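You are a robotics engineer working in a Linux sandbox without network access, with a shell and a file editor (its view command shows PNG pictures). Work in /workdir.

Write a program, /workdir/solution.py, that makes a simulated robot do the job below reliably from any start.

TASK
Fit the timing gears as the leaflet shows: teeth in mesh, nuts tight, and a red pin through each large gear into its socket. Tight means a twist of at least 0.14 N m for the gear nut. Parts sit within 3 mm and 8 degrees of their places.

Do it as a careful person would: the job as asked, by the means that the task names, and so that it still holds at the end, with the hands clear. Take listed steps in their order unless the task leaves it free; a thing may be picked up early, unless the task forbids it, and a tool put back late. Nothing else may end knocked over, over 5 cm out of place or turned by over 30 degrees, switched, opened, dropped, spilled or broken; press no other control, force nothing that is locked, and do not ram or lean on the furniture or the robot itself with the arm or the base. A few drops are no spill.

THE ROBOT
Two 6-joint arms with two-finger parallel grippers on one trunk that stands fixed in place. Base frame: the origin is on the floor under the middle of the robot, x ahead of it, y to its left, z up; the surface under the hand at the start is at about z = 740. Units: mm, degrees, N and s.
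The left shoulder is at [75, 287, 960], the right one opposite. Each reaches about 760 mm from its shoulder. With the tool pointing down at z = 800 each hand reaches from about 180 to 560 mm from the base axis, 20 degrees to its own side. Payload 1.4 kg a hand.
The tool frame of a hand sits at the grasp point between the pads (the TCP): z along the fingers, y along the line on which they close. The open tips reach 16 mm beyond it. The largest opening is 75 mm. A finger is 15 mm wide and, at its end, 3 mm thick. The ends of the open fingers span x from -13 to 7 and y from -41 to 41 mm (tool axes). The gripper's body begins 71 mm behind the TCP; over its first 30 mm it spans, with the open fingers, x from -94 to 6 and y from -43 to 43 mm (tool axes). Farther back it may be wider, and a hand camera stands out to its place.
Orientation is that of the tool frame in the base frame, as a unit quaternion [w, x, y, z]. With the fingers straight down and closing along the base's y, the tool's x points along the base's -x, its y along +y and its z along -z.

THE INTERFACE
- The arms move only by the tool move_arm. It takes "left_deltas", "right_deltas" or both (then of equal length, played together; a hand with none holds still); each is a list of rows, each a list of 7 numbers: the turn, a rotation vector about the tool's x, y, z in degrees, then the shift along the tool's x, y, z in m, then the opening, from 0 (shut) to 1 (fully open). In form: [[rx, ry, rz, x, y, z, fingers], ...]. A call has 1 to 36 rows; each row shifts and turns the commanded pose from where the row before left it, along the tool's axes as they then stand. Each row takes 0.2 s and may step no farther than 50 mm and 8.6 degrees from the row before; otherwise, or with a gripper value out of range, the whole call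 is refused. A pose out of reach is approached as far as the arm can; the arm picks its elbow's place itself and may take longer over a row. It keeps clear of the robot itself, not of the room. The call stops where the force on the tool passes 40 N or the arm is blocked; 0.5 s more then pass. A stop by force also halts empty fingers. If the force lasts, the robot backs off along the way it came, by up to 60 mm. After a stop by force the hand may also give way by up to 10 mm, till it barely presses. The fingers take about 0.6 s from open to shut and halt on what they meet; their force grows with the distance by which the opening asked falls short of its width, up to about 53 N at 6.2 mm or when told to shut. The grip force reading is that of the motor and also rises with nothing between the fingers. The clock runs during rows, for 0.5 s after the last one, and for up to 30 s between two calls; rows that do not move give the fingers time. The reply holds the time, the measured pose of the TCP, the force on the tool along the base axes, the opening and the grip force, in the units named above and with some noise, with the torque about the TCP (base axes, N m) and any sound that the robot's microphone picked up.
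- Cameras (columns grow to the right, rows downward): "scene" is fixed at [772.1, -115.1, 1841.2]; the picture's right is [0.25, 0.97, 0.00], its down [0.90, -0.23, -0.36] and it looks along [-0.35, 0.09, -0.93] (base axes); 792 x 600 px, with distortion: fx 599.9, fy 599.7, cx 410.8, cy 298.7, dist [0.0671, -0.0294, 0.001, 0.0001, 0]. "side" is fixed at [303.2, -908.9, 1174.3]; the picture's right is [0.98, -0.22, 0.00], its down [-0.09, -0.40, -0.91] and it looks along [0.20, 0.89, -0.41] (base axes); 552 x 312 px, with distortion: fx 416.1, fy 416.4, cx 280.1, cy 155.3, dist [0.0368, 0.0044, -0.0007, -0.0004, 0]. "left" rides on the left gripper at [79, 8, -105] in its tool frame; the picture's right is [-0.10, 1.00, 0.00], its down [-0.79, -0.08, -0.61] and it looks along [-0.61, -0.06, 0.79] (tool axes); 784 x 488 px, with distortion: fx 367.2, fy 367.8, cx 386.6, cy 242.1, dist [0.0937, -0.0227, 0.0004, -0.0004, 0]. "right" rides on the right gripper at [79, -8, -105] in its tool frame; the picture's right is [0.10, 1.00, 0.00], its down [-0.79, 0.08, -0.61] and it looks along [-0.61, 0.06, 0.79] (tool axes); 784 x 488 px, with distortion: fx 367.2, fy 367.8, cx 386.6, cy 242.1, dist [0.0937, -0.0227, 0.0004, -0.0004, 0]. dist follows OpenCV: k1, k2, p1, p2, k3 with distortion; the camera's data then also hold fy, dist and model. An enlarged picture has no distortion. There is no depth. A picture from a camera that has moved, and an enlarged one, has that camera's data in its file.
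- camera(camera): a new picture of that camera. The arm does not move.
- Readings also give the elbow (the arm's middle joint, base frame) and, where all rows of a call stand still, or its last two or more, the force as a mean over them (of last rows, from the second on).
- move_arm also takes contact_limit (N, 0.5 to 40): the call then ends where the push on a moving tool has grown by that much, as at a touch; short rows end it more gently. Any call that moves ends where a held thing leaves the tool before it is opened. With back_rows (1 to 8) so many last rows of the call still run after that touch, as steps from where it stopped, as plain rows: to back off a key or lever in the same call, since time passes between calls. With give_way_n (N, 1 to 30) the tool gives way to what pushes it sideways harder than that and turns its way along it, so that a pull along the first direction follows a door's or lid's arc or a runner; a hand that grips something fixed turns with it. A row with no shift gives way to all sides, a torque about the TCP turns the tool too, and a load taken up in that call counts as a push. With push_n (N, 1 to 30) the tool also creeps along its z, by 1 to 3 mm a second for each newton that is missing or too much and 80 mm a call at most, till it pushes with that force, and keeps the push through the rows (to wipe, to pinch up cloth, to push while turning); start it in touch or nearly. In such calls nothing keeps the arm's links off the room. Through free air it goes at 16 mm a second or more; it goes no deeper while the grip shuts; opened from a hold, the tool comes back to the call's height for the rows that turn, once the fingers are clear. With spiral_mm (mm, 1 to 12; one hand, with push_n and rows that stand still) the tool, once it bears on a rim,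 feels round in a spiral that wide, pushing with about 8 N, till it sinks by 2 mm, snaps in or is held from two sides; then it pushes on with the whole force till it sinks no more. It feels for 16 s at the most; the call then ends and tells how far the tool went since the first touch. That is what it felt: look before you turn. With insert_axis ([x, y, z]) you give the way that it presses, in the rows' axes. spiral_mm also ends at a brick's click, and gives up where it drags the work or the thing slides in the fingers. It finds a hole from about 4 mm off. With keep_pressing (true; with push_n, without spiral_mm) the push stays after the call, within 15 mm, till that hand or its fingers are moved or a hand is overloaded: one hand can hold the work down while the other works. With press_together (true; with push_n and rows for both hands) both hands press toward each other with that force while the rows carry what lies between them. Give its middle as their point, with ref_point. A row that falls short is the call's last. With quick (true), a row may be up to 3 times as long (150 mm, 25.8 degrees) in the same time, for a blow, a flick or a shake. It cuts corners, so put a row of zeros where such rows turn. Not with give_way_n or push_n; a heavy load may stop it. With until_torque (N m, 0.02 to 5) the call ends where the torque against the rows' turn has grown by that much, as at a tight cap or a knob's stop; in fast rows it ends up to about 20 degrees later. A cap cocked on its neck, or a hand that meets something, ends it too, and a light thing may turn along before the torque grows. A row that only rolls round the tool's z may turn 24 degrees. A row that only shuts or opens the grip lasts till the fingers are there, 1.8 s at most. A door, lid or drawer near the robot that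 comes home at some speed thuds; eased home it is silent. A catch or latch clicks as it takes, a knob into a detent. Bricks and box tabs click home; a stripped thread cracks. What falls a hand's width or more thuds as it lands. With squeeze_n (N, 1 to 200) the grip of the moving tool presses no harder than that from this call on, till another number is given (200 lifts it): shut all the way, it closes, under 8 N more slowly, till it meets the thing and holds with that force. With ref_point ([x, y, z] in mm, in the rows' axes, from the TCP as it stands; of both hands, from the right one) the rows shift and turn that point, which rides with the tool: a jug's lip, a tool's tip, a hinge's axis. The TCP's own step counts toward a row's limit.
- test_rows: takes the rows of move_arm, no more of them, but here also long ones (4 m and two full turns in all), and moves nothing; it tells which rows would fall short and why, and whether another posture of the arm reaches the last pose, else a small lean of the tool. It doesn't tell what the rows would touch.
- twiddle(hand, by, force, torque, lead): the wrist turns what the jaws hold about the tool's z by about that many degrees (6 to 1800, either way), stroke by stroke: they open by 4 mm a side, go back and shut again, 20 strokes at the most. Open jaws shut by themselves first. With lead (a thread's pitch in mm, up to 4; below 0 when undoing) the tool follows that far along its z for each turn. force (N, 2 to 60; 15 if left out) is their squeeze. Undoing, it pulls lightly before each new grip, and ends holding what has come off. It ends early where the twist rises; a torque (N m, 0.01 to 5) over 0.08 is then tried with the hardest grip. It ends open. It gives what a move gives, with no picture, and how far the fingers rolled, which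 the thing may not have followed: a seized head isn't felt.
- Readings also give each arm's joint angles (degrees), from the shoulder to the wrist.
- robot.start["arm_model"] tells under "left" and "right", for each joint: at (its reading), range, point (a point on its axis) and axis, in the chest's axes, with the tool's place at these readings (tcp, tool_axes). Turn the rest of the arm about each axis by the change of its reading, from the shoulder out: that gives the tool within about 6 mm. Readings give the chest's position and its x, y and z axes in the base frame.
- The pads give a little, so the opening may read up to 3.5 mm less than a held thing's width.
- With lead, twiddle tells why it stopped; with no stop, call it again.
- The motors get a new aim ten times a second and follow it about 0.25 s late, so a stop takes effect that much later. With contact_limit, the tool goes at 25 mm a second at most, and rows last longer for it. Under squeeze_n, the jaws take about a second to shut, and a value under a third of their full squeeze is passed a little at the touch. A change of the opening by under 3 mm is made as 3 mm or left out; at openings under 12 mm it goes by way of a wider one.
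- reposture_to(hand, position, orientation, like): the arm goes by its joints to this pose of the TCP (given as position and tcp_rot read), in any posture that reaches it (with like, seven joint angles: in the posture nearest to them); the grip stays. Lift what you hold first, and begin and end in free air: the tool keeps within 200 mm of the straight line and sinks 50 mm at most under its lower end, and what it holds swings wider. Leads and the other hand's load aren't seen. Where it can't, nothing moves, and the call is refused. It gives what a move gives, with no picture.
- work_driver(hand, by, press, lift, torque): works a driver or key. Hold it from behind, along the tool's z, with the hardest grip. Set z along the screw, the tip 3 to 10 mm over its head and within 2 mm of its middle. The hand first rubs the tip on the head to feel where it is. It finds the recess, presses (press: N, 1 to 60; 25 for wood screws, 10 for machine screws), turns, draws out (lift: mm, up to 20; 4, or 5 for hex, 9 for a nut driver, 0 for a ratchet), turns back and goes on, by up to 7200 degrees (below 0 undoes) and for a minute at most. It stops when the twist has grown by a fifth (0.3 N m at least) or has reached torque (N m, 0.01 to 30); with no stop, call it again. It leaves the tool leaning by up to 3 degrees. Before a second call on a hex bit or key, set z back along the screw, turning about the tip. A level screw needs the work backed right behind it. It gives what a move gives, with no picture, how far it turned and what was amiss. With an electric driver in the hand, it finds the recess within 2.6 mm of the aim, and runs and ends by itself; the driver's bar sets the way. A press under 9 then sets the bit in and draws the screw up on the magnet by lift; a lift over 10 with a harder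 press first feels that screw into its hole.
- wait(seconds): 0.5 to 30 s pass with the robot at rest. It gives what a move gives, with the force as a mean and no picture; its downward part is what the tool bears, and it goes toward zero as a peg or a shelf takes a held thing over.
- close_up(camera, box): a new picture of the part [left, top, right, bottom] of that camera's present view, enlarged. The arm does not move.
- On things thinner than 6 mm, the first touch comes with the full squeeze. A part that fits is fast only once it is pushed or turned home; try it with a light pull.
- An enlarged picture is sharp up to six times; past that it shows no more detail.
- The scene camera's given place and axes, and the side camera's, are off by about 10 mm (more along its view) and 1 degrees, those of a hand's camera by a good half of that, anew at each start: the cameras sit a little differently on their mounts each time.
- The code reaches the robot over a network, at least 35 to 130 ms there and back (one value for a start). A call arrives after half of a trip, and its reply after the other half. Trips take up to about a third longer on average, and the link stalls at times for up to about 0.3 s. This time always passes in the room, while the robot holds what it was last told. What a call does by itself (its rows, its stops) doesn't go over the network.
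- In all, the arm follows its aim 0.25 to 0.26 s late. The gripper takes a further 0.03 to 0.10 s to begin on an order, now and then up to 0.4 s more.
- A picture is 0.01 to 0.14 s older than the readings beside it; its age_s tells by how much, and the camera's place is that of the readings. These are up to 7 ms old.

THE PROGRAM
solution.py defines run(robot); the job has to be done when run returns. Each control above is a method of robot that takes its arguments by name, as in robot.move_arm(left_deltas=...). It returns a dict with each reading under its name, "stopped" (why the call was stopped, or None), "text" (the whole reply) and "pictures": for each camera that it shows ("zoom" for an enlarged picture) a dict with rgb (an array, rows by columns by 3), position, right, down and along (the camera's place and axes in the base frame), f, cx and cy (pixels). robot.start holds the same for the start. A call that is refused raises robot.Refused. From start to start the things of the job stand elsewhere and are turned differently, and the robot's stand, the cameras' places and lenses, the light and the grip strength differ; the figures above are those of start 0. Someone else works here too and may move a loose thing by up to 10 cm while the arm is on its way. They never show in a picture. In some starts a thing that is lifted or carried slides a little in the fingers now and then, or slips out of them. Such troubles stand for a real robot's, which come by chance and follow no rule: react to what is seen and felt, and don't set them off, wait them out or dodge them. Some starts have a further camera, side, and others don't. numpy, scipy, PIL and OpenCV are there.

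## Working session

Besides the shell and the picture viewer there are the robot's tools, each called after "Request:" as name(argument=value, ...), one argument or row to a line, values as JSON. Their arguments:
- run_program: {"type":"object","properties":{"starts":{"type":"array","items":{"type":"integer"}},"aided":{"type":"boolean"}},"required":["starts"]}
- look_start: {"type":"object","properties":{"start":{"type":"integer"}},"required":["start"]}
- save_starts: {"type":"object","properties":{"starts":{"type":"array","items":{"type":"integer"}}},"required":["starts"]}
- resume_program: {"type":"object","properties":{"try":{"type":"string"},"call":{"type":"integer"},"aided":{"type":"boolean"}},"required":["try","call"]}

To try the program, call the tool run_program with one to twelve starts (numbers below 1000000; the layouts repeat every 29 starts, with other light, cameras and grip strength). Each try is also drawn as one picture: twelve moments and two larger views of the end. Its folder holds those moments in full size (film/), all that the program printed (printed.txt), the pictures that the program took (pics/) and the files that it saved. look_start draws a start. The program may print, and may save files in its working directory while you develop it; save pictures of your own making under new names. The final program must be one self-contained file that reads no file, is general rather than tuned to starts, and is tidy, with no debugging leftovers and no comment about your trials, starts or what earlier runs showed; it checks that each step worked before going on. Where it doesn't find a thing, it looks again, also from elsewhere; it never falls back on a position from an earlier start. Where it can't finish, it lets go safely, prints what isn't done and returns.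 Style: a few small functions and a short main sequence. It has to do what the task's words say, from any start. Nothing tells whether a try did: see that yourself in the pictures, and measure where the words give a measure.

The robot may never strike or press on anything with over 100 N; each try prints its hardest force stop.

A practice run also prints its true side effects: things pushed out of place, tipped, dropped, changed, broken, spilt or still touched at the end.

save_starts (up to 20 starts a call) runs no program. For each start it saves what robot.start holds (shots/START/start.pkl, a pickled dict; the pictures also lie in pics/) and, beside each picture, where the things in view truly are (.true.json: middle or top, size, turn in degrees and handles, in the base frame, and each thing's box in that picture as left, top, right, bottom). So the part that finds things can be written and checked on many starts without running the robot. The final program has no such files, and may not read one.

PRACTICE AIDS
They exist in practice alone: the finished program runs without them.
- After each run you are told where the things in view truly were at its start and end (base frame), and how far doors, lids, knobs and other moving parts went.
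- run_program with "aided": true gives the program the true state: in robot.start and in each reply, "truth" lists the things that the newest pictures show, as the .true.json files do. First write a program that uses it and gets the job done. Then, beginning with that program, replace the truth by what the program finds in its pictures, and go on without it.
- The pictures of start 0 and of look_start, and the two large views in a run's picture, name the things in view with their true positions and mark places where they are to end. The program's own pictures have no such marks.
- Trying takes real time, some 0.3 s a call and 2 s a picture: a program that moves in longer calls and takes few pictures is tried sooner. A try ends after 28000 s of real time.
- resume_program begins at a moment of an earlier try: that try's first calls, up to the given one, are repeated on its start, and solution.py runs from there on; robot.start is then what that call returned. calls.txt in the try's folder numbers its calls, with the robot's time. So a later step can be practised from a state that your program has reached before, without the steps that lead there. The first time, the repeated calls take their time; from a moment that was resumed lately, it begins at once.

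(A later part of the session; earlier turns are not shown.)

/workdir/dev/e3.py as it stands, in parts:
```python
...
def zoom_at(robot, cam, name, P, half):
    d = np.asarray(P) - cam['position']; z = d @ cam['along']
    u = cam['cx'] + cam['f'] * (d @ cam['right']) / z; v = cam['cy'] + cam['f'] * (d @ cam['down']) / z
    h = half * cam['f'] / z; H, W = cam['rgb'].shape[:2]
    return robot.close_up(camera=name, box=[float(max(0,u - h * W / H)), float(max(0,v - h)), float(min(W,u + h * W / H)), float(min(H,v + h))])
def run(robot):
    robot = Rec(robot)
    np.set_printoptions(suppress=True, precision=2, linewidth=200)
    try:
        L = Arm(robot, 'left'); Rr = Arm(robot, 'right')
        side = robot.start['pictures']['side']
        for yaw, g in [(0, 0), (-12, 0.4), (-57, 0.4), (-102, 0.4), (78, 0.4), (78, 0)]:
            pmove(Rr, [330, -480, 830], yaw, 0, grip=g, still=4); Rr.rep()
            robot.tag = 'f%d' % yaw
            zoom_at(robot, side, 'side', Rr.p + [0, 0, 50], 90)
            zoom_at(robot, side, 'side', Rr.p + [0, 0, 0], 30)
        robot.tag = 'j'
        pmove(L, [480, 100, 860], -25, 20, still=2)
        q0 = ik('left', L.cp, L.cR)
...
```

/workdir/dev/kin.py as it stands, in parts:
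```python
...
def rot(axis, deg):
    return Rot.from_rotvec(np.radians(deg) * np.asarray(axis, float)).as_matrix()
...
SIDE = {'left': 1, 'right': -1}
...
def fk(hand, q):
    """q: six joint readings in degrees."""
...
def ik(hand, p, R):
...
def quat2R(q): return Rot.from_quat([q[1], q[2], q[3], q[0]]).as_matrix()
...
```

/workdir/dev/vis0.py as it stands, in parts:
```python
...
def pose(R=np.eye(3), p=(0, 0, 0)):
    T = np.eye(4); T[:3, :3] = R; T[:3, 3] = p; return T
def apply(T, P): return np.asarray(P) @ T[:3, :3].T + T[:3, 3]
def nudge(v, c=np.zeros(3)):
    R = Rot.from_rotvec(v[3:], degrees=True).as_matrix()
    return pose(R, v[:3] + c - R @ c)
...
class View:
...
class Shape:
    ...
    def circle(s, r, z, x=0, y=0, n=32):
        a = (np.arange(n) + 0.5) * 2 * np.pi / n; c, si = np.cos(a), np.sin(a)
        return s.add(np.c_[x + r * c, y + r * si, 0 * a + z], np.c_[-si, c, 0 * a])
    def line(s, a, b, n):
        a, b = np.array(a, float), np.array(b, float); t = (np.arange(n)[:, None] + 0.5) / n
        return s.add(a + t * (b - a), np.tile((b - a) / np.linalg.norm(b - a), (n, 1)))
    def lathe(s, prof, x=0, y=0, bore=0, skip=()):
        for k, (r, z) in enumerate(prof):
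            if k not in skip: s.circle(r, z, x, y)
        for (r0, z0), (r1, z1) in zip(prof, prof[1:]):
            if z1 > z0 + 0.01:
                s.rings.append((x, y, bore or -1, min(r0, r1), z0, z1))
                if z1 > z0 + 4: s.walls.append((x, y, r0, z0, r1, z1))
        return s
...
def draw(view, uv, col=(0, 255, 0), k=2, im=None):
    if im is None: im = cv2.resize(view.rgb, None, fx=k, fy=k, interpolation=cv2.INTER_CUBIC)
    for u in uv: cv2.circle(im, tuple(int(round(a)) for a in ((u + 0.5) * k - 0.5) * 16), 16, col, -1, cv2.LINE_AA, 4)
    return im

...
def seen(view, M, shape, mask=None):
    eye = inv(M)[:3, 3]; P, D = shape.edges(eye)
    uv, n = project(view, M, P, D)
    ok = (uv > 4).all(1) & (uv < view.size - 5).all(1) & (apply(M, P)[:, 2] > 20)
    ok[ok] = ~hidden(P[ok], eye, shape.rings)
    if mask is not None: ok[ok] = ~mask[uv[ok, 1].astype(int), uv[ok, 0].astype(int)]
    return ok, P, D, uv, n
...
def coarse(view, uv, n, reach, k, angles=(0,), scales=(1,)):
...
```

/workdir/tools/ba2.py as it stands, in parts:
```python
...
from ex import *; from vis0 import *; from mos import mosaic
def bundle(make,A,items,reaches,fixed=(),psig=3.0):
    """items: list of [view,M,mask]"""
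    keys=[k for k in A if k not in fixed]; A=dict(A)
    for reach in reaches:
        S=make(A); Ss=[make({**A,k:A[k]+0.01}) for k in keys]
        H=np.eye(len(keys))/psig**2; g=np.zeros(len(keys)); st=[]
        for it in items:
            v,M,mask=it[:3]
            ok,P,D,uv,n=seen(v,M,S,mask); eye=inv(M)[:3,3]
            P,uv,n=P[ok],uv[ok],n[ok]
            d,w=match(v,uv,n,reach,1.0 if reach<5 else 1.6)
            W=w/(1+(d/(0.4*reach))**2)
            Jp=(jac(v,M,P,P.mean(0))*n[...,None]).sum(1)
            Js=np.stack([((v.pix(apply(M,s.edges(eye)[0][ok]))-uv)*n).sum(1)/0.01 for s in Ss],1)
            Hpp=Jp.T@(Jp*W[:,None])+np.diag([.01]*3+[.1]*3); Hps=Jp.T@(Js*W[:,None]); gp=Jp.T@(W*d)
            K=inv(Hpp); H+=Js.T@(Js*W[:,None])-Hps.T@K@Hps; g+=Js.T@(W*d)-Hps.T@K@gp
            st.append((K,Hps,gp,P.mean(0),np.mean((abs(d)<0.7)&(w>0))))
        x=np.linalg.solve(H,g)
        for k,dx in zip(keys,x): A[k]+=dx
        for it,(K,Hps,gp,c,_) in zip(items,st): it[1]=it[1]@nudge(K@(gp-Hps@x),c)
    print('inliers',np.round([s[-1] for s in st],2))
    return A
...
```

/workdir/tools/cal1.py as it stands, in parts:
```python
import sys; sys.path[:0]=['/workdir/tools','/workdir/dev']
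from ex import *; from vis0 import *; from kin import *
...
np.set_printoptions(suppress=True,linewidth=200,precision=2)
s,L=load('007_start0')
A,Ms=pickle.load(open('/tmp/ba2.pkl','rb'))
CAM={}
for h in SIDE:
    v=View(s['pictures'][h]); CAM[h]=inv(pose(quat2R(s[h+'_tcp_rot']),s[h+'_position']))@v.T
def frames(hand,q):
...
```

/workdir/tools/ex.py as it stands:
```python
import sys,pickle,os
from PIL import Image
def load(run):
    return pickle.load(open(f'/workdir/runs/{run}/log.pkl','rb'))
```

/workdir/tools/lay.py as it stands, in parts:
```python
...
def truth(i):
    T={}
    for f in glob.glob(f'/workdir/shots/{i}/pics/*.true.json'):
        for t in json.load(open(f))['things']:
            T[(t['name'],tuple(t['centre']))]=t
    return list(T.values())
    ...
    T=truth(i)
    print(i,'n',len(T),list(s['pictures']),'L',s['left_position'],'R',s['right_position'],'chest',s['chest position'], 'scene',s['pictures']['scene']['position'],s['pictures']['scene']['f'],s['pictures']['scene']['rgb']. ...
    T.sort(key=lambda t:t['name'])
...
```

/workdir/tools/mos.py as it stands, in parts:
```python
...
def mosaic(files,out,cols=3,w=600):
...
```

View /workdir/pics/a.png

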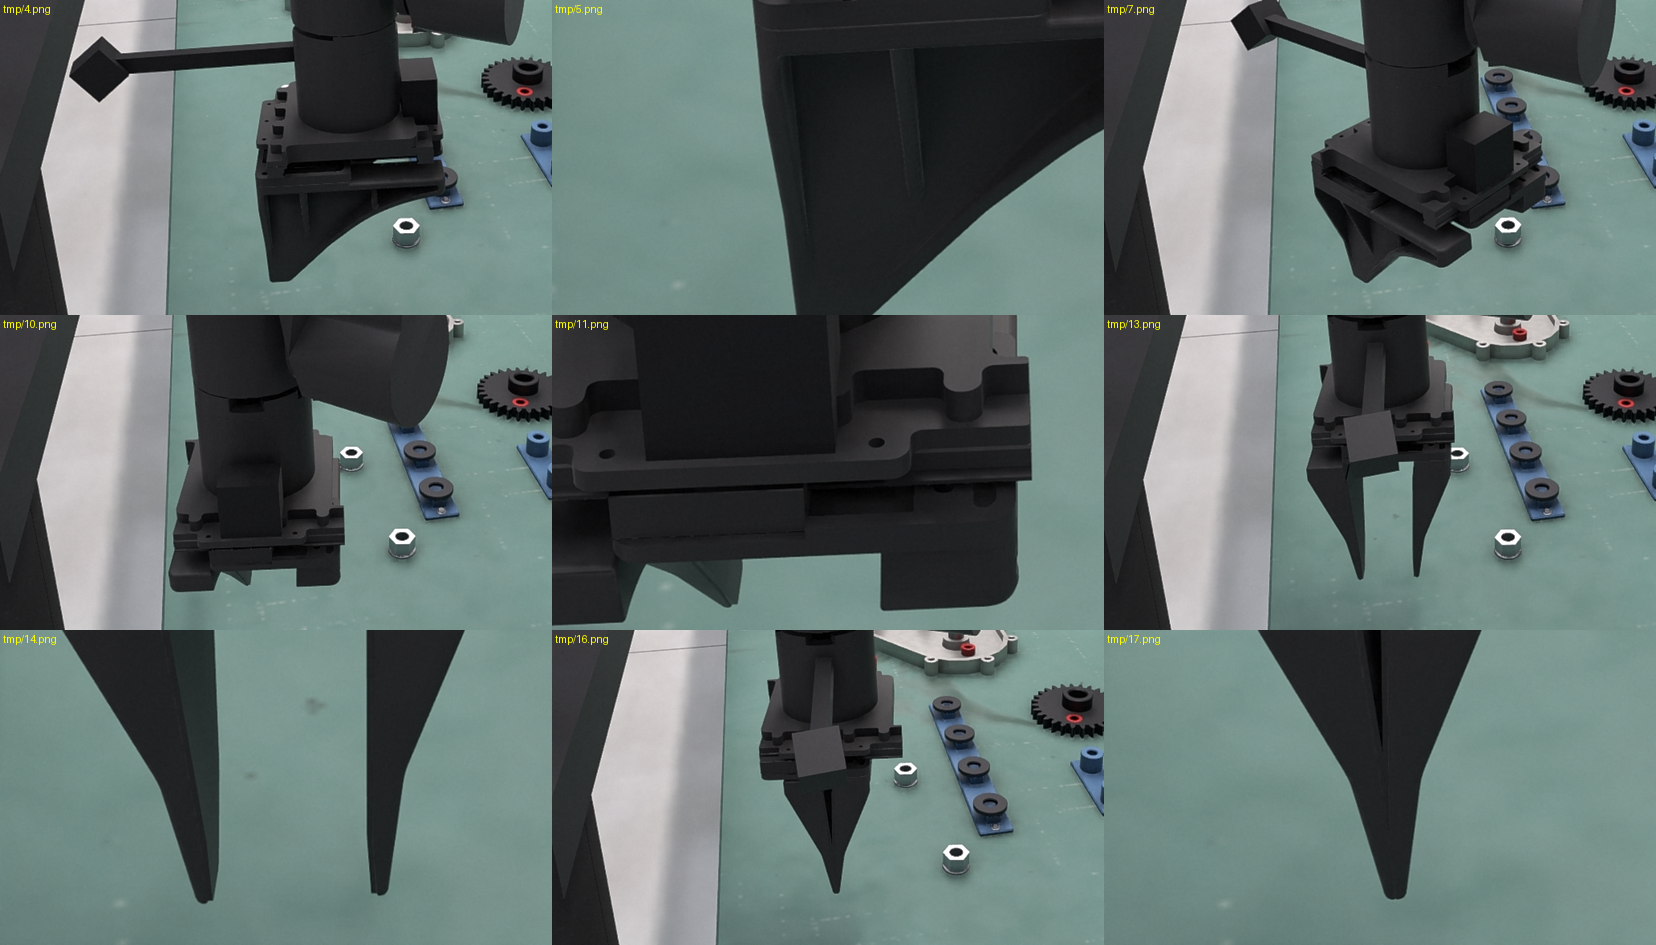

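```bash
cd /workdir; cat > tools/fin1.py <<'EOF'
import sys; sys.path[:0]=['/workdir/tools','/workdir/dev']
from ex import *; from vis0 import *; from kin import *
np.set_printoptions(suppress=True,linewidth=200,precision=2)
s,L=load('008_start0'); s7,L7=load('007_start0')
A,Ms=pickle.load(open('/tmp/ba2.pkl','rb'))
Tside=pose(p=[484.5,51.5,740])@inv(dict(Ms)[91])
x=np.array([1.5,-1.06,1.89,-2.72,2.63,-1.68]); x[1]+=0.05*11; x[2]-=0.22*5
i=[k for k,l in enumerate(L) if l[1]=='f-12' and l[0]=='close_up'][0]
r=L[i-1][3]; q=ik('right',np.array(r['right_position']),quat2R(r['right_tcp_rot']))
p,R,_=fk('right',q+x); Tt=pose(R,p)
v=View(L[i][3]['pictures']['zoom'])
gx,gz=np.meshgrid(np.arange(100,-110,-0.2),np.arange(-130,30,0.2))
P=np.stack([gx,-16+0*gx,gz],-1)
M=inv(Tside)@Tt; print('eye in tool',inv(M)[:3,3])
uv=v.pix(apply(M,P)).astype(np.float32); im=cv2.remap(v.rgb,uv[...,0],uv[...,1],cv2.INTER_CUBIC)
im=np.clip(im*1.8,0,255).astype(np.uint8)
for xx in range(-100,101,10): cv2.line(im,(int((100-xx)*5),0),(int((100-xx)*5),800),(255,255,0) if xx==0 else (120,120,200),1); cv2.putText(im,str(xx),(int((100-xx)*5),795),0,0.4,(255,255,255))
for zz in range(-130,31,10): cv2.line(im,(0,int((zz+130)*5)),(1050,int((zz+130)*5)),(255,255,0) if zz==0 else (120,120,200),1); cv2.putText(im,str(zz),(0,int((zz+130)*5)),0,0.4,(255,255,255))
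s6,L6=load('006_start0')
ims=[im]
for l in L6:
    if l[1] in('g0.4',) and l[0]=='close_up':
        v=View(l[3]['pictures']['zoom']); a=np.clip(np.sqrt(v.rgb/255.)*300,0,255).astype(np.uint8)
        ims.append(cv2.resize(a[100:488,200:580],(784,800),interpolation=cv2.INTER_CUBIC))
Image.fromarray(np.hstack(ims)).save('/workdir/pics/a.png')
# tips
for run,(ss,LL),h in [('6',(s6,L6),'left')]:
    C=inv(pose(quat2R(ss[h+'_tcp_rot']),ss[h+'_position']))@View(ss['pictures'][h]).T
    for k,l in enumerate(LL):
        if l[1].startswith('g') and l[0]=='close_up': print(l[1],LL[k-1][3]['left_width'],l[3]['pictures']['zoom']['f'],l[3]['pictures']['zoom']['cx'],l[3]['pictures']['zoom']['cy'])
    print(C, Rot.from_matrix(C[:3,:3]).as_euler('ZYX',degrees=True))
print(inv(pose(quat2R(ss['right_tcp_rot']),ss['right_position']))@View(ss['pictures']['right']).T)
EOF
python3 tools/fin1.py
```

```text
eye in tool [ -38.43 -437.48 -318.72]
g1 75.0 1033.9 382.4 339.8
g0.6 45.0 1033.9 382.4 339.8
g0.4 30.0 1033.9 382.4 339.8
g0.25 19.0 1033.9 382.4 339.8
g0 0.0 1033.9 382.4 339.8
[[  -0.1    -0.79   -0.61   78.41]
 [   1.     -0.08   -0.06    8.21]
 [   0.     -0.61    0.79 -105.28]
 [   0.      0.      0.      1.  ]] [ 95.52  -0.04 -37.77]
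[[   0.1    -0.79   -0.61   79.68]
 [   1.      0.08    0.06   -7.55]
 [   0.     -0.61    0.79 -105.12]
 [   0.      0.      0.      1.  ]]
```

View /workdir/pics/a.png

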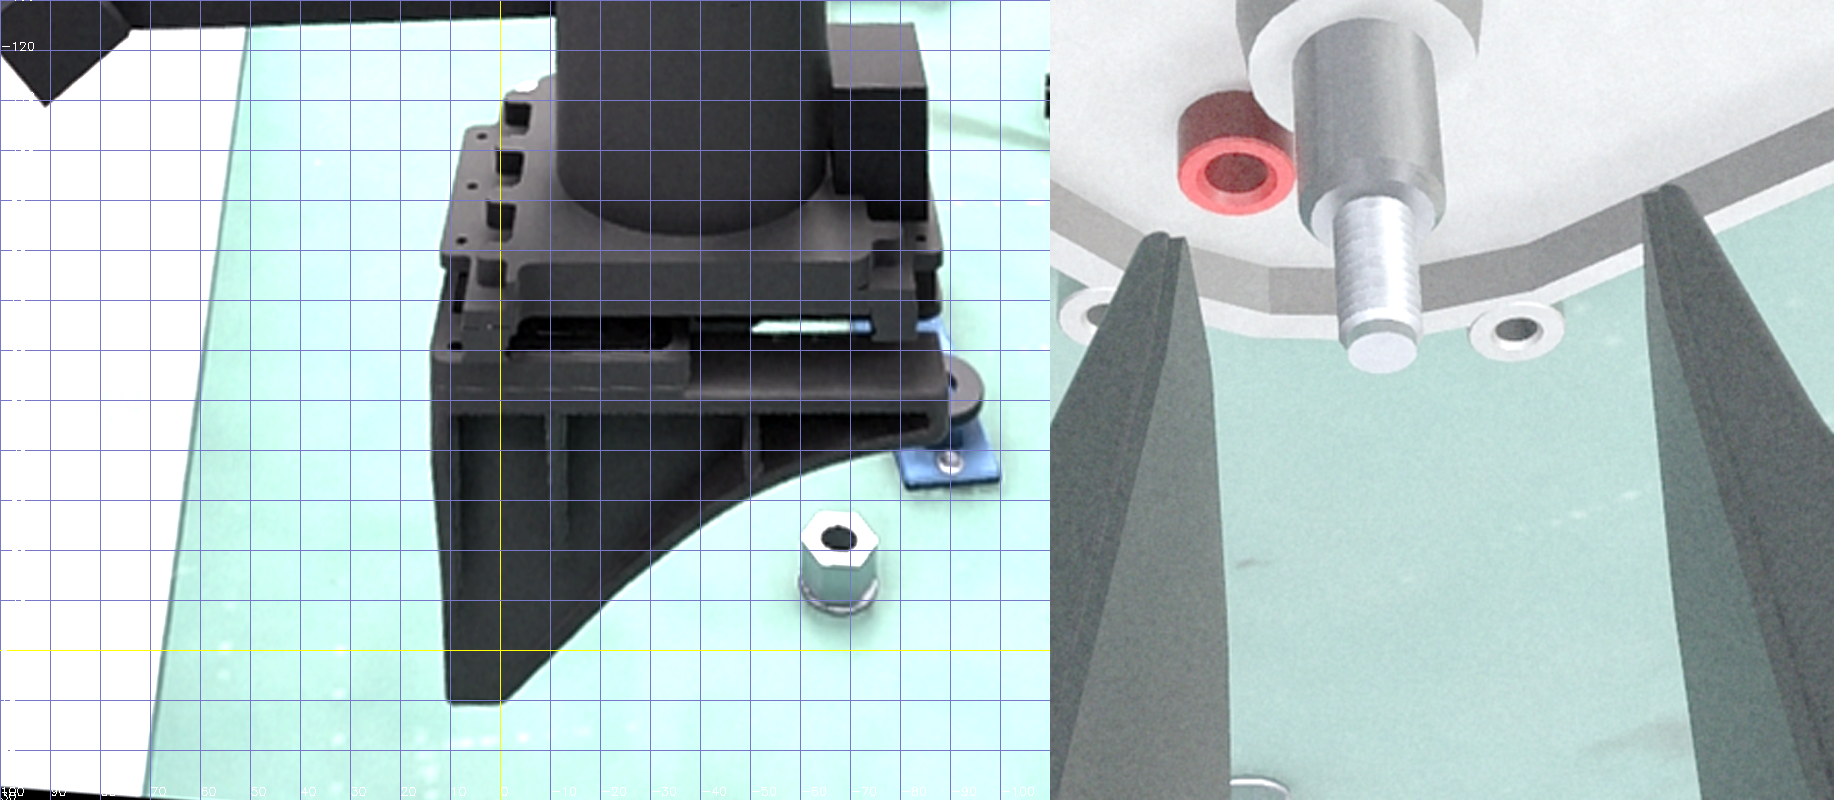

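```bash
cd /workdir; cat > tools/ba3.py <<'EOF'
import sys; sys.path[:0]=['/workdir/tools','/workdir/dev']
from ex import *; from vis0 import *; from mos import mosaic; from ba2 import bundle; from kin import *; from lay import truth
np.set_printoptions(suppress=True,linewidth=200,precision=2)
s,L=load('008_start0')
XC={'left':np.array([0.73,-1.9+.08*10,0.92+.2,-1.91,2.46,2.4,-1.91,0.48,0.87,-0.71,0.75,0.55]),'right':np.array([1.5,-1.06+.55,1.89-1.1,-2.72,2.63,-1.68,-4.95,-2.58,0.75,-0.06,-0.11,-0.01])}
CAM={h:inv(pose(quat2R(s[h+'_tcp_rot']),s[h+'_position']))@View(s['pictures'][h]).T for h in SIDE}
def camT(v,h):
    Tt=v.T@inv(CAM[h]); q=ik(h,Tt[:3,3],Tt[:3,:3]); p,R,_=fk(h,q+XC[h][:6]); return pose(R,p)@CAM[h]@nudge(XC[h][6:])
def gear(N,hole):
    def make(a):
        S=Shape(); pol=lambda r,t,z:(r*np.cos(t),r*np.sin(t),z)
        for k in range(N):
            t=k*2*np.pi/N; rp=1.5*N
            pts=[(a['rr'],-a['wr']),(rp,-a['wp']),(a['rt'],-a['wt']),(a['rt'],a['wt']),(rp,a['wp']),(a['rr'],a['wr'])]
            Q=[pol(r,t+w/r,a['zt']) for r,w in pts]+[pol(a['rr'],t+2*np.pi/N-a['wr']/a['rr'],a['zt'])]
            for p,q in zip(Q,Q[1:]): S.line(p,q,1)
            S.line(pol(a['rt'],t-a['wt']/a['rt'],0),pol(a['rt'],t+a['wt']/a['rt'],0),1)
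        S.rings.append((0,0,a['rb'],a['rr'],0,a['zt'])); 
        S.lathe([(a['rh'],a['zt']),(a['rh'],a['zh']),(a['rh1'],24)],bore=a['rb']).circle(a['rb1'],24).circle(a['rb'],a['zb'])
        if hole: S.circle(a['ro'],a['zt'],a['hx'],a['hy']).circle(a['ri'],a['zt'],a['hx'],a['hy'])
        return S
    return make
G=lambda N,rh,rb,**k:dict(rr=1.5*N-3.75,rt=1.5*N+3,wr=2.3,wp=2,wt=.8,zt=12,rh=rh,zh=23,rh1=rh-1,rb=rb,rb1=rb+1.2,zb=22.8,**k)
def nut(a):
    S=Shape().lathe([(a['rf'],0),(a['rf'],a['zf'])],bore=5).circle(a['ri'],a['h']); H=[(a['rc']*np.cos(t),a['rc']*np.sin(t)) for t in np.arange(7)*np.pi/3]
    for p,q in zip(H,H[1:]): S.line((*p,a['h']),(*q,a['h']),6).line((*p,3),(*p,a['h']),4)
    S.rings.append((0,0,5,8.5,0,a['h'])); return S
PARTS={'p501,278':('cam',gear(28,1),G(28,15,9.2,ro=7.5,ri=4.5,hx=27,hy=0),740),'p591,-187':('pump',gear(28,1),G(28,15,9.2,ro=7.5,ri=4.5,hx=27,hy=0),740),
'p344,425':('crank',gear(14,0),G(14,15,9.2),740),'p454,524':('idler',gear(23,0),G(23,17,12.2),740),
'p323,100':('bush',lambda a:Shape().lathe([(a['r'],0.5),(a['r'],a['z1']),(a['r1'],24)],bore=9.2).circle(a['rb1'],24).circle(a['rb'],a['zb']),dict(r=12,z1=23,r1=11.2,rb1=10,rb=9.2,zb=23),740),
'p407,-268':('nut',nut,dict(rf=10.5,zf=1.5,ri=5,h=13,rc=9.8),740),
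'p396,-121':('pin',lambda a:Shape().lathe([(a['r0'],0),(a['rs'],a['z0']),(a['rs'],a['z1']),(a['rh'],a['z1']),(a['rh'],a['z2']),(a['rt'],52)],skip=(2,)),dict(r0=3,rs=4,z0=1.5,z1=24,rh=7,z2=50,rt=5.5),740),
'p465,-222':('washer',lambda a:Shape().lathe([(a['r'],0),(a['r'],a['h'])],bore=6).circle(a['ri'],a['h']),dict(r=14,h=4,ri=6),752)}
fs=[]
for tag,(name,make,A,z) in PARTS.items():
    x,y=map(float,tag[1:].split(',')); items=[]
    tr=[t for t in truth(0) if t['centre'][:2]==[x,y]][0]
    for i,l in enumerate(L):
        if l[1]!=tag or l[0]!='close_up': continue
        v=View(l[3]['pictures']['zoom']); C=camT(v,l[2]['camera']); S=make(A); best=(-1,)
        yaws={'cam':np.arange(0,360,360/28)[:,None]+[-4,-2,0,2,4],'pump':np.arange(0,360,360/28)[:,None]+[-4,-2,0,2,4],'crank':np.arange(0,26,3),'idler':np.arange(0,16,2),'nut':np.arange(0,60,5)}.get(name,np.array([0])).ravel()
        if name in('cam','pump'):
            im=v.rgb.astype(int); m=(im[...,0]>im[...,1]*1.6+10); vv,uu=np.nonzero(m); d=C[:3,:3]@np.r_[(np.array([np.median(uu),np.median(vv)])-v.c)/v.f,1]; P=C[:3,3]+d*(752-C[2,3])/d[2]
            a0=np.degrees(np.arctan2(P[1]-y,P[0]-x)); yaws=a0+np.arange(-7,7,1.5)
        for yaw in yaws:
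            M=inv(C)@pose(rot(Z,yaw),[x,y,z]); ok,P,D,uv,n=seen(v,M,S)
            if ok.sum()<20: continue
            sc,q=coarse(v,uv[ok],n[ok],40,2,[0],[.98,1,1.02])
            if sc>best[0]: best=(sc,q,M,P[ok],yaw)
        if best[0]<0: continue
        sc,q,M,P,yaw=best
        for k in range(3):
            J=jac(v,M,P,P.mean(0)).reshape(-1,6); xx=np.linalg.solve(J.T@J*0.01+np.diag([.01]*3+[100]*3),J.T@(q-v.pix(apply(M,P))).ravel()*0.01); M=M@nudge(xx,P.mean(0))
        items.append([v,M,None,C])
    A2=bundle(make,A,items,[8]*3+[6]*3+[4]*4+[3]*4+[2]*3,fixed={'bush':('r',),'pin':('rh',),'washer':('r',),'nut':('rf',)}.get(name,('rt',)),rsig=0.03 if name in('bush','pin','washer','nut') else 1)
    print(name,tr['yaw'],{k:round(float(x),2) for k,x in A2.items()})
    for v,M,_,C in items: T=C@M; print('   ',T[:3,3]-[x,y,z],Rot.from_matrix(T[:3,:3]).as_euler('xyz',degrees=True))
    v,M=items[0][:2]; ok,P,D,uv,n=seen(v,M,make(A2)); im=draw(v,uv[ok],k=2); c=(uv[ok].mean(0)*2).astype(int); h=int(np.ptp(uv[ok],axis=0).max())+20
    f=f'/tmp/{name}.png'; Image.fromarray(im).crop((c[0]-h,c[1]-h,c[0]+h,c[1]+h)).save(f); fs.append(f)
mosaic(fs,'/workdir/pics/a.png',4,490)
EOF
sed -i 's/fixed=(),psig=3.0)/fixed=(),psig=3.0,rsig=3)/; s/np.diag(\[.01\]\*3+\[.1\]\*3); Hps/np.diag([.01]*3+[1\/rsig**2]*3); Hps/' tools/ba2.py; python3 tools/ba3.py
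```

```text
inliers [0.9  0.87 0.74]
cam 61.0 {'rr': 38.11, 'rt': 45.0, 'wr': 1.34, 'wp': 3.21, 'wt': -0.4, 'zt': 11.0, 'rh': 14.96, 'zh': 23.16, 'rh1': 14.12, 'rb': 9.14, 'rb1': 10.33, 'zb': 22.69, 'ro': 7.44, 'ri': 4.3, 'hx': 27.0, 'hy': -0.04}
    [4.29 3.02 0.39] [-0.12 -0.27 60.74]
    [4.27 0.87 1.2 ] [-0.01 -0.2  60.57]
    [4.59 1.72 0.8 ] [  0.44  -0.02 -80.73]
inliers [0.18 0.78]
pump -115.0 {'rr': 38.17, 'rt': 45.0, 'wr': 1.66, 'wp': 3.0, 'wt': -0.07, 'zt': 11.9, 'rh': 14.81, 'zh': 23.86, 'rh1': 15.03, 'rb': 9.01, 'rb1': 8.81, 'zb': 23.62, 'ro': 7.74, 'ri': 4.29, 'hx': 26.97, 'hy': 0.36}
    [ 3.16  6.75 -0.61] [  0.24   1.45 -82.54]
    [ 6.37  3.72 -2.42] [   0.09    0.26 -114.75]
inliers [0.88 0.89 0.9 ]
crank -1.0 {'rr': 17.12, 'rt': 24.0, 'wr': 2.01, 'wp': 2.29, 'wt': 0.54, 'zt': 11.05, 'rh': 14.9, 'zh': 23.12, 'rh1': 14.12, 'rb': 9.13, 'rb1': 10.29, 'zb': 22.68}
    [ 2.9   1.34 -0.59] [ 0.27 -0.25 24.81]
    [ 3.32 -0.03 -0.15] [ 0.28  0.01 -1.12]
    [ 4.16  0.46 -0.08] [ 0.17 -0.47 24.88]
inliers [0.91 0.86 0.9 ]
idler 163.0 {'rr': 30.64, 'rt': 37.5, 'wr': 1.68, 'wp': 2.83, 'wt': -0.01, 'zt': 10.99, 'rh': 16.95, 'zh': 23.16, 'rh1': 16.14, 'rb': 12.16, 'rb1': 13.35, 'zb': 22.73}
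    [4.35 2.76 2.05] [ 0.44 -0.31  6.39]
    [5.33 0.76 2.56] [ 0.38 -0.17  6.21]
    [5.34 1.57 2.5 ] [ 0.42 -0.53  6.41]
inliers [0.93 0.95 0.81]
bush 169.0 {'r': 12.0, 'z1': 23.1, 'r1': 11.21, 'rb1': 9.99, 'rb': 9.44, 'zb': 22.58}
    [ 5.27  2.63 -3.76] [0.01 0.03 0.01]
    [ 4.73  3.05 -2.99] [0.03 0.02 0.  ]
    [ 4.21  0.02 -2.88] [0.02 0.01 0.01]
inliers [0.81 0.76 0.8 ]
nut 20.0 {'rf': 10.5, 'zf': 0.0, 'ri': 5.28, 'h': 12.17, 'rc': 10.26}
    [ 10.77  -0.2  -10.62] [-0.03 -0.01 50.01]
    [  7.67   1.82 -10.06] [ 0.01 -0.05 50.03]
    [12.16 -4.11 -8.03] [-0.01  0.04 49.99]
inliers [0.81 0.76 0.74]
pin 157.0 {'r0': 4.12, 'rs': 3.88, 'z0': -0.3, 'z1': 24.94, 'rh': 7.0, 'z2': 49.95, 'rt': 5.56}
    [ 4.91 -2.38 -5.42] [-0.06  0.07 -0.  ]
    [ 5.16 -3.41 -4.22] [-0.14  0.1   0.  ]
    [ 6.   -1.21 -4.7 ] [ 0.26  0.01 -0.  ]Traceback (most recent call last):
  File "/workdir/tools/ba3.py", line 55, in <module>
    A2=bundle(make,A,items,[8]*3+[6]*3+[4]*4+[3]*4+[2]*3,fixed={'bush':('r',),'pin':('rh',),'washer':('r',),'nut':('rf',)}.get(name,('rt',)),rsig=0.03 if name in('bush','pin','washer','nut') else 1)
  File "/workdir/tools/ba2.py", line 16, in bundle
    Js=np.stack([((v.pix(apply(M,s.edges(eye)[0][ok]))-uv)*n).sum(1)/0.01 for s in Ss],1)
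                                 ~~~~~~~~~~~~~~~^^^^
IndexError: boolean index did not match indexed array along axis 0; size of axis is 108 but size of corresponding boolean axis is 96
```

```bash
cd /workdir; sed -i 's/if z1 > z0 + 4: s.walls/if z1 > z0 + 3.1: s.walls/' dev/vis0.py
python3 - <<'EOF'
import re
t=open('/workdir/tools/ba3.py').read()
t=t.replace("for p,q in zip(Q,Q[1:]): S.line(p,q,1)","for p,q,m in zip(Q,Q[1:],[2,2,1,2,2,1]): S.line(p,q,m)")
t=t.replace("zt=12,rh=rh","zt=11,rh=rh").replace("'nut':('rf',)","'nut':('rc',)").replace("S=Shape().lathe([(a['rf'],0),(a['rf'],a['zf'])],bore=5)","S=Shape().lathe([(a['rf'],0),(a['rf'],a['zf'])],bore=5).circle(a['rf2'],a['zf2'])").replace("dict(rf=10.5,zf=1.5,ri=5,h=13,rc=9.8)","dict(rf=10.5,zf=1,rf2=9.9,zf2=2.2,ri=5,h=13,rc=9.81)")
t=t.replace("    print(name,tr['yaw']","    if name in('cam','pump'): A2['zt']=A2['zt']\n    print(name,tr['yaw']")
open('/workdir/tools/ba3.py','w').write(t)
EOF
python3 tools/ba3.py | grep -v '^inl'
```

```text
cam 61.0 {'rr': 38.04, 'rt': 45.0, 'wr': 2.42, 'wp': 2.07, 'wt': 0.68, 'zt': 11.01, 'rh': 14.95, 'zh': 23.16, 'rh1': 14.12, 'rb': 9.13, 'rb1': 10.33, 'zb': 22.69, 'ro': 7.44, 'ri': 4.3, 'hx': 27.0, 'hy': -0.03}
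    [4.26 3.02 0.41] [-0.12 -0.25 60.73]
    [4.27 0.86 1.23] [-0.02 -0.21 60.56]
    [4.61 1.72 0.79] [  0.43  -0.01 -80.72]
pump -115.0 {'rr': 38.13, 'rt': 45.0, 'wr': 2.45, 'wp': 2.13, 'wt': 0.74, 'zt': 10.86, 'rh': 14.82, 'zh': 22.81, 'rh1': 14.17, 'rb': 9.13, 'rb1': 10.29, 'zb': 22.51, 'ro': 7.6, 'ri': 4.17, 'hx': 27.03, 'hy': 0.43}
    [8.73 1.4  4.68] [  1.34  -0.95 -70.94]
    [ 6.42  3.7  -1.42] [   0.1     0.28 -114.75]
crank -1.0 {'rr': 17.1, 'rt': 24.0, 'wr': 2.19, 'wp': 2.11, 'wt': 0.69, 'zt': 11.05, 'rh': 14.9, 'zh': 23.12, 'rh1': 14.12, 'rb': 9.13, 'rb1': 10.29, 'zb': 22.68}
    [ 2.9   1.34 -0.59] [ 0.26 -0.27 24.83]
    [ 3.3  -0.08 -0.08] [ 0.26  0.02 -1.1 ]
    [ 4.19  0.43 -0.1 ] [ 0.13 -0.46 24.82]
idler 163.0 {'rr': 30.59, 'rt': 37.5, 'wr': 2.41, 'wp': 2.09, 'wt': 0.69, 'zt': 10.99, 'rh': 16.94, 'zh': 23.16, 'rh1': 16.14, 'rb': 12.16, 'rb1': 13.35, 'zb': 22.73}
    [4.29 2.73 2.1 ] [ 0.42 -0.28  6.39]
    [5.33 0.73 2.56] [ 0.34 -0.17  6.2 ]
    [5.28 1.58 2.53] [ 0.41 -0.53  6.4 ]
bush 169.0 {'r': 12.0, 'z1': 23.1, 'r1': 11.21, 'rb1': 9.99, 'rb': 9.44, 'zb': 22.58}
    [ 5.27  2.63 -3.76] [0.01 0.03 0.01]
    [ 4.73  3.05 -2.99] [0.03 0.02 0.  ]
    [ 4.21  0.02 -2.88] [0.02 0.01 0.01]
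nut 20.0 {'rf': 10.01, 'zf': 2.15, 'rf2': 10.14, 'zf2': 3.22, 'ri': 5.04, 'h': 13.87, 'rc': 9.81}
    [ 3.02 -1.55 -4.52] [-0.    0.01 50.02]
    [ 4.55 -3.68 -3.01] [ 0.05  0.02 50.02]
    [ 4.87  0.23 -4.68] [-0.05  0.01 50.  ]
pin 157.0 {'r0': 4.12, 'rs': 3.88, 'z0': -0.3, 'z1': 24.94, 'rh': 7.0, 'z2': 49.95, 'rt': 5.56}
    [ 4.91 -2.38 -5.42] [-0.06  0.07 -0.  ]
    [ 5.16 -3.41 -4.22] [-0.14  0.1   0.  ]
    [ 6.   -1.21 -4.7 ] [ 0.26  0.01 -0.  ]
washer -90.0 {'r': 14.0, 'h': 3.52, 'ri': 6.28}
    [ 6.81 -0.43 -5.95] [-0.03  0.04 -0.  ]
    [ 6.34 -1.05 -5.34] [-0.11  0.04 -0.01]
    [ 8.01 -0.49 -5.33] [-0.02 -0.01  0.01]
```

View /workdir/pics/a.png

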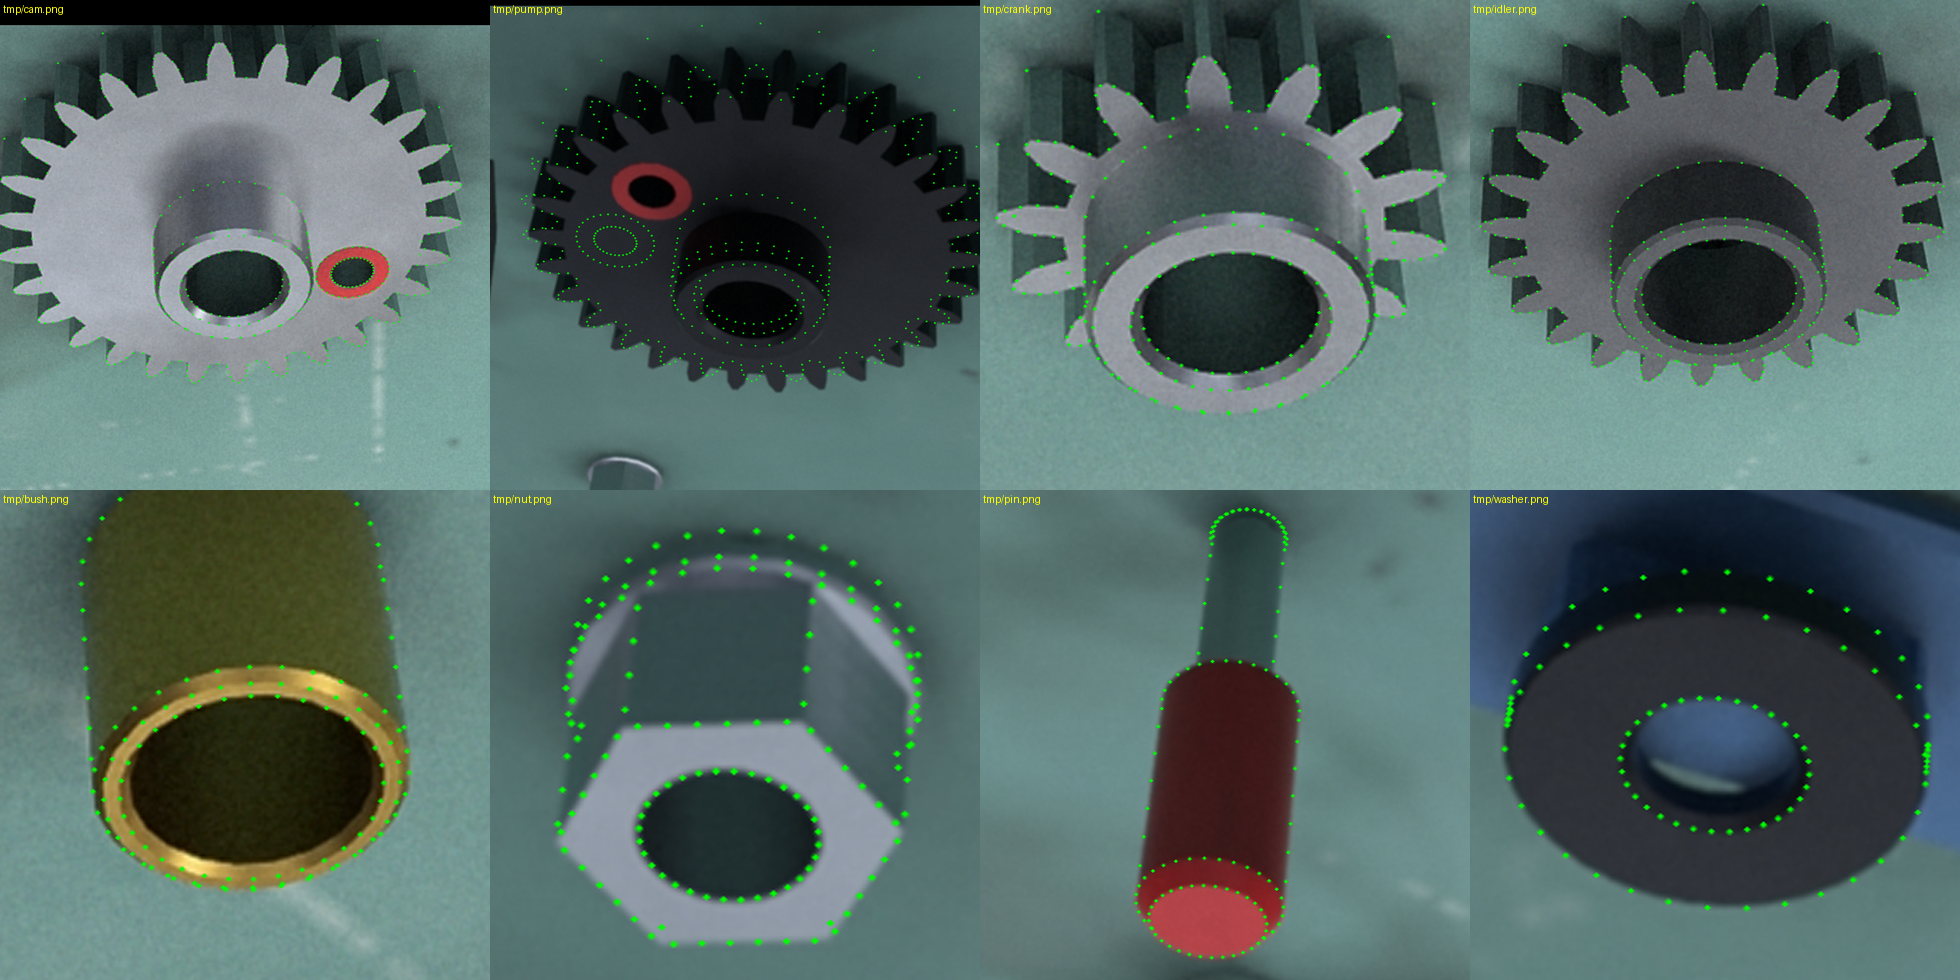

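```bash
cd /workdir && ls -la && ls dev tools runs && wc -l dev/* tools/*
```

```text
total 44
drwxr-xr-x  8 agent agent 4096 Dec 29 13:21 .
drwxr-xr-x 22 root  root  4096 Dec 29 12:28 ..
drwxr-xr-x  2 agent agent 4096 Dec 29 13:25 dev
drwxr-xr-x  2 agent agent 4096 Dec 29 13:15 pics
drwxr-xr-x  8 agent agent 4096 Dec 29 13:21 runs
drwxr-xr-x 31 agent agent 4096 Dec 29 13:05 shots
-rw-r--r--  1 agent agent 7036 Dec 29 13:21 solution.py
drwxr-xr-x  3 agent agent 4096 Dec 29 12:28 start0
drwxr-xr-x  2 agent agent 4096 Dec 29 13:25 tools
dev:
base0.py
e1.py
e2.py
e3.py
kin.py
vis0.py

runs:
003_start0
004_start0
005_start0
006_start0
007_start0
008_start0

tools:
ba0.py
ba1.py
ba2.py
ba3.py
build.sh
cal1.py
ex.py
fin1.py
lay.py
mos.py
t1.py
   40 dev/base0.py
   24 dev/e1.py
   35 dev/e2.py
   55 dev/e3.py
   48 dev/kin.py
  138 dev/vis0.py
   16 tools/ba0.py
   36 tools/ba1.py
   37 tools/ba2.py
   61 tools/ba3.py
    2 tools/build.sh
   35 tools/cal1.py
    4 tools/ex.py
   32 tools/fin1.py
   14 tools/lay.py
   14 tools/mos.py
   14 tools/t1.py
  605 total
```

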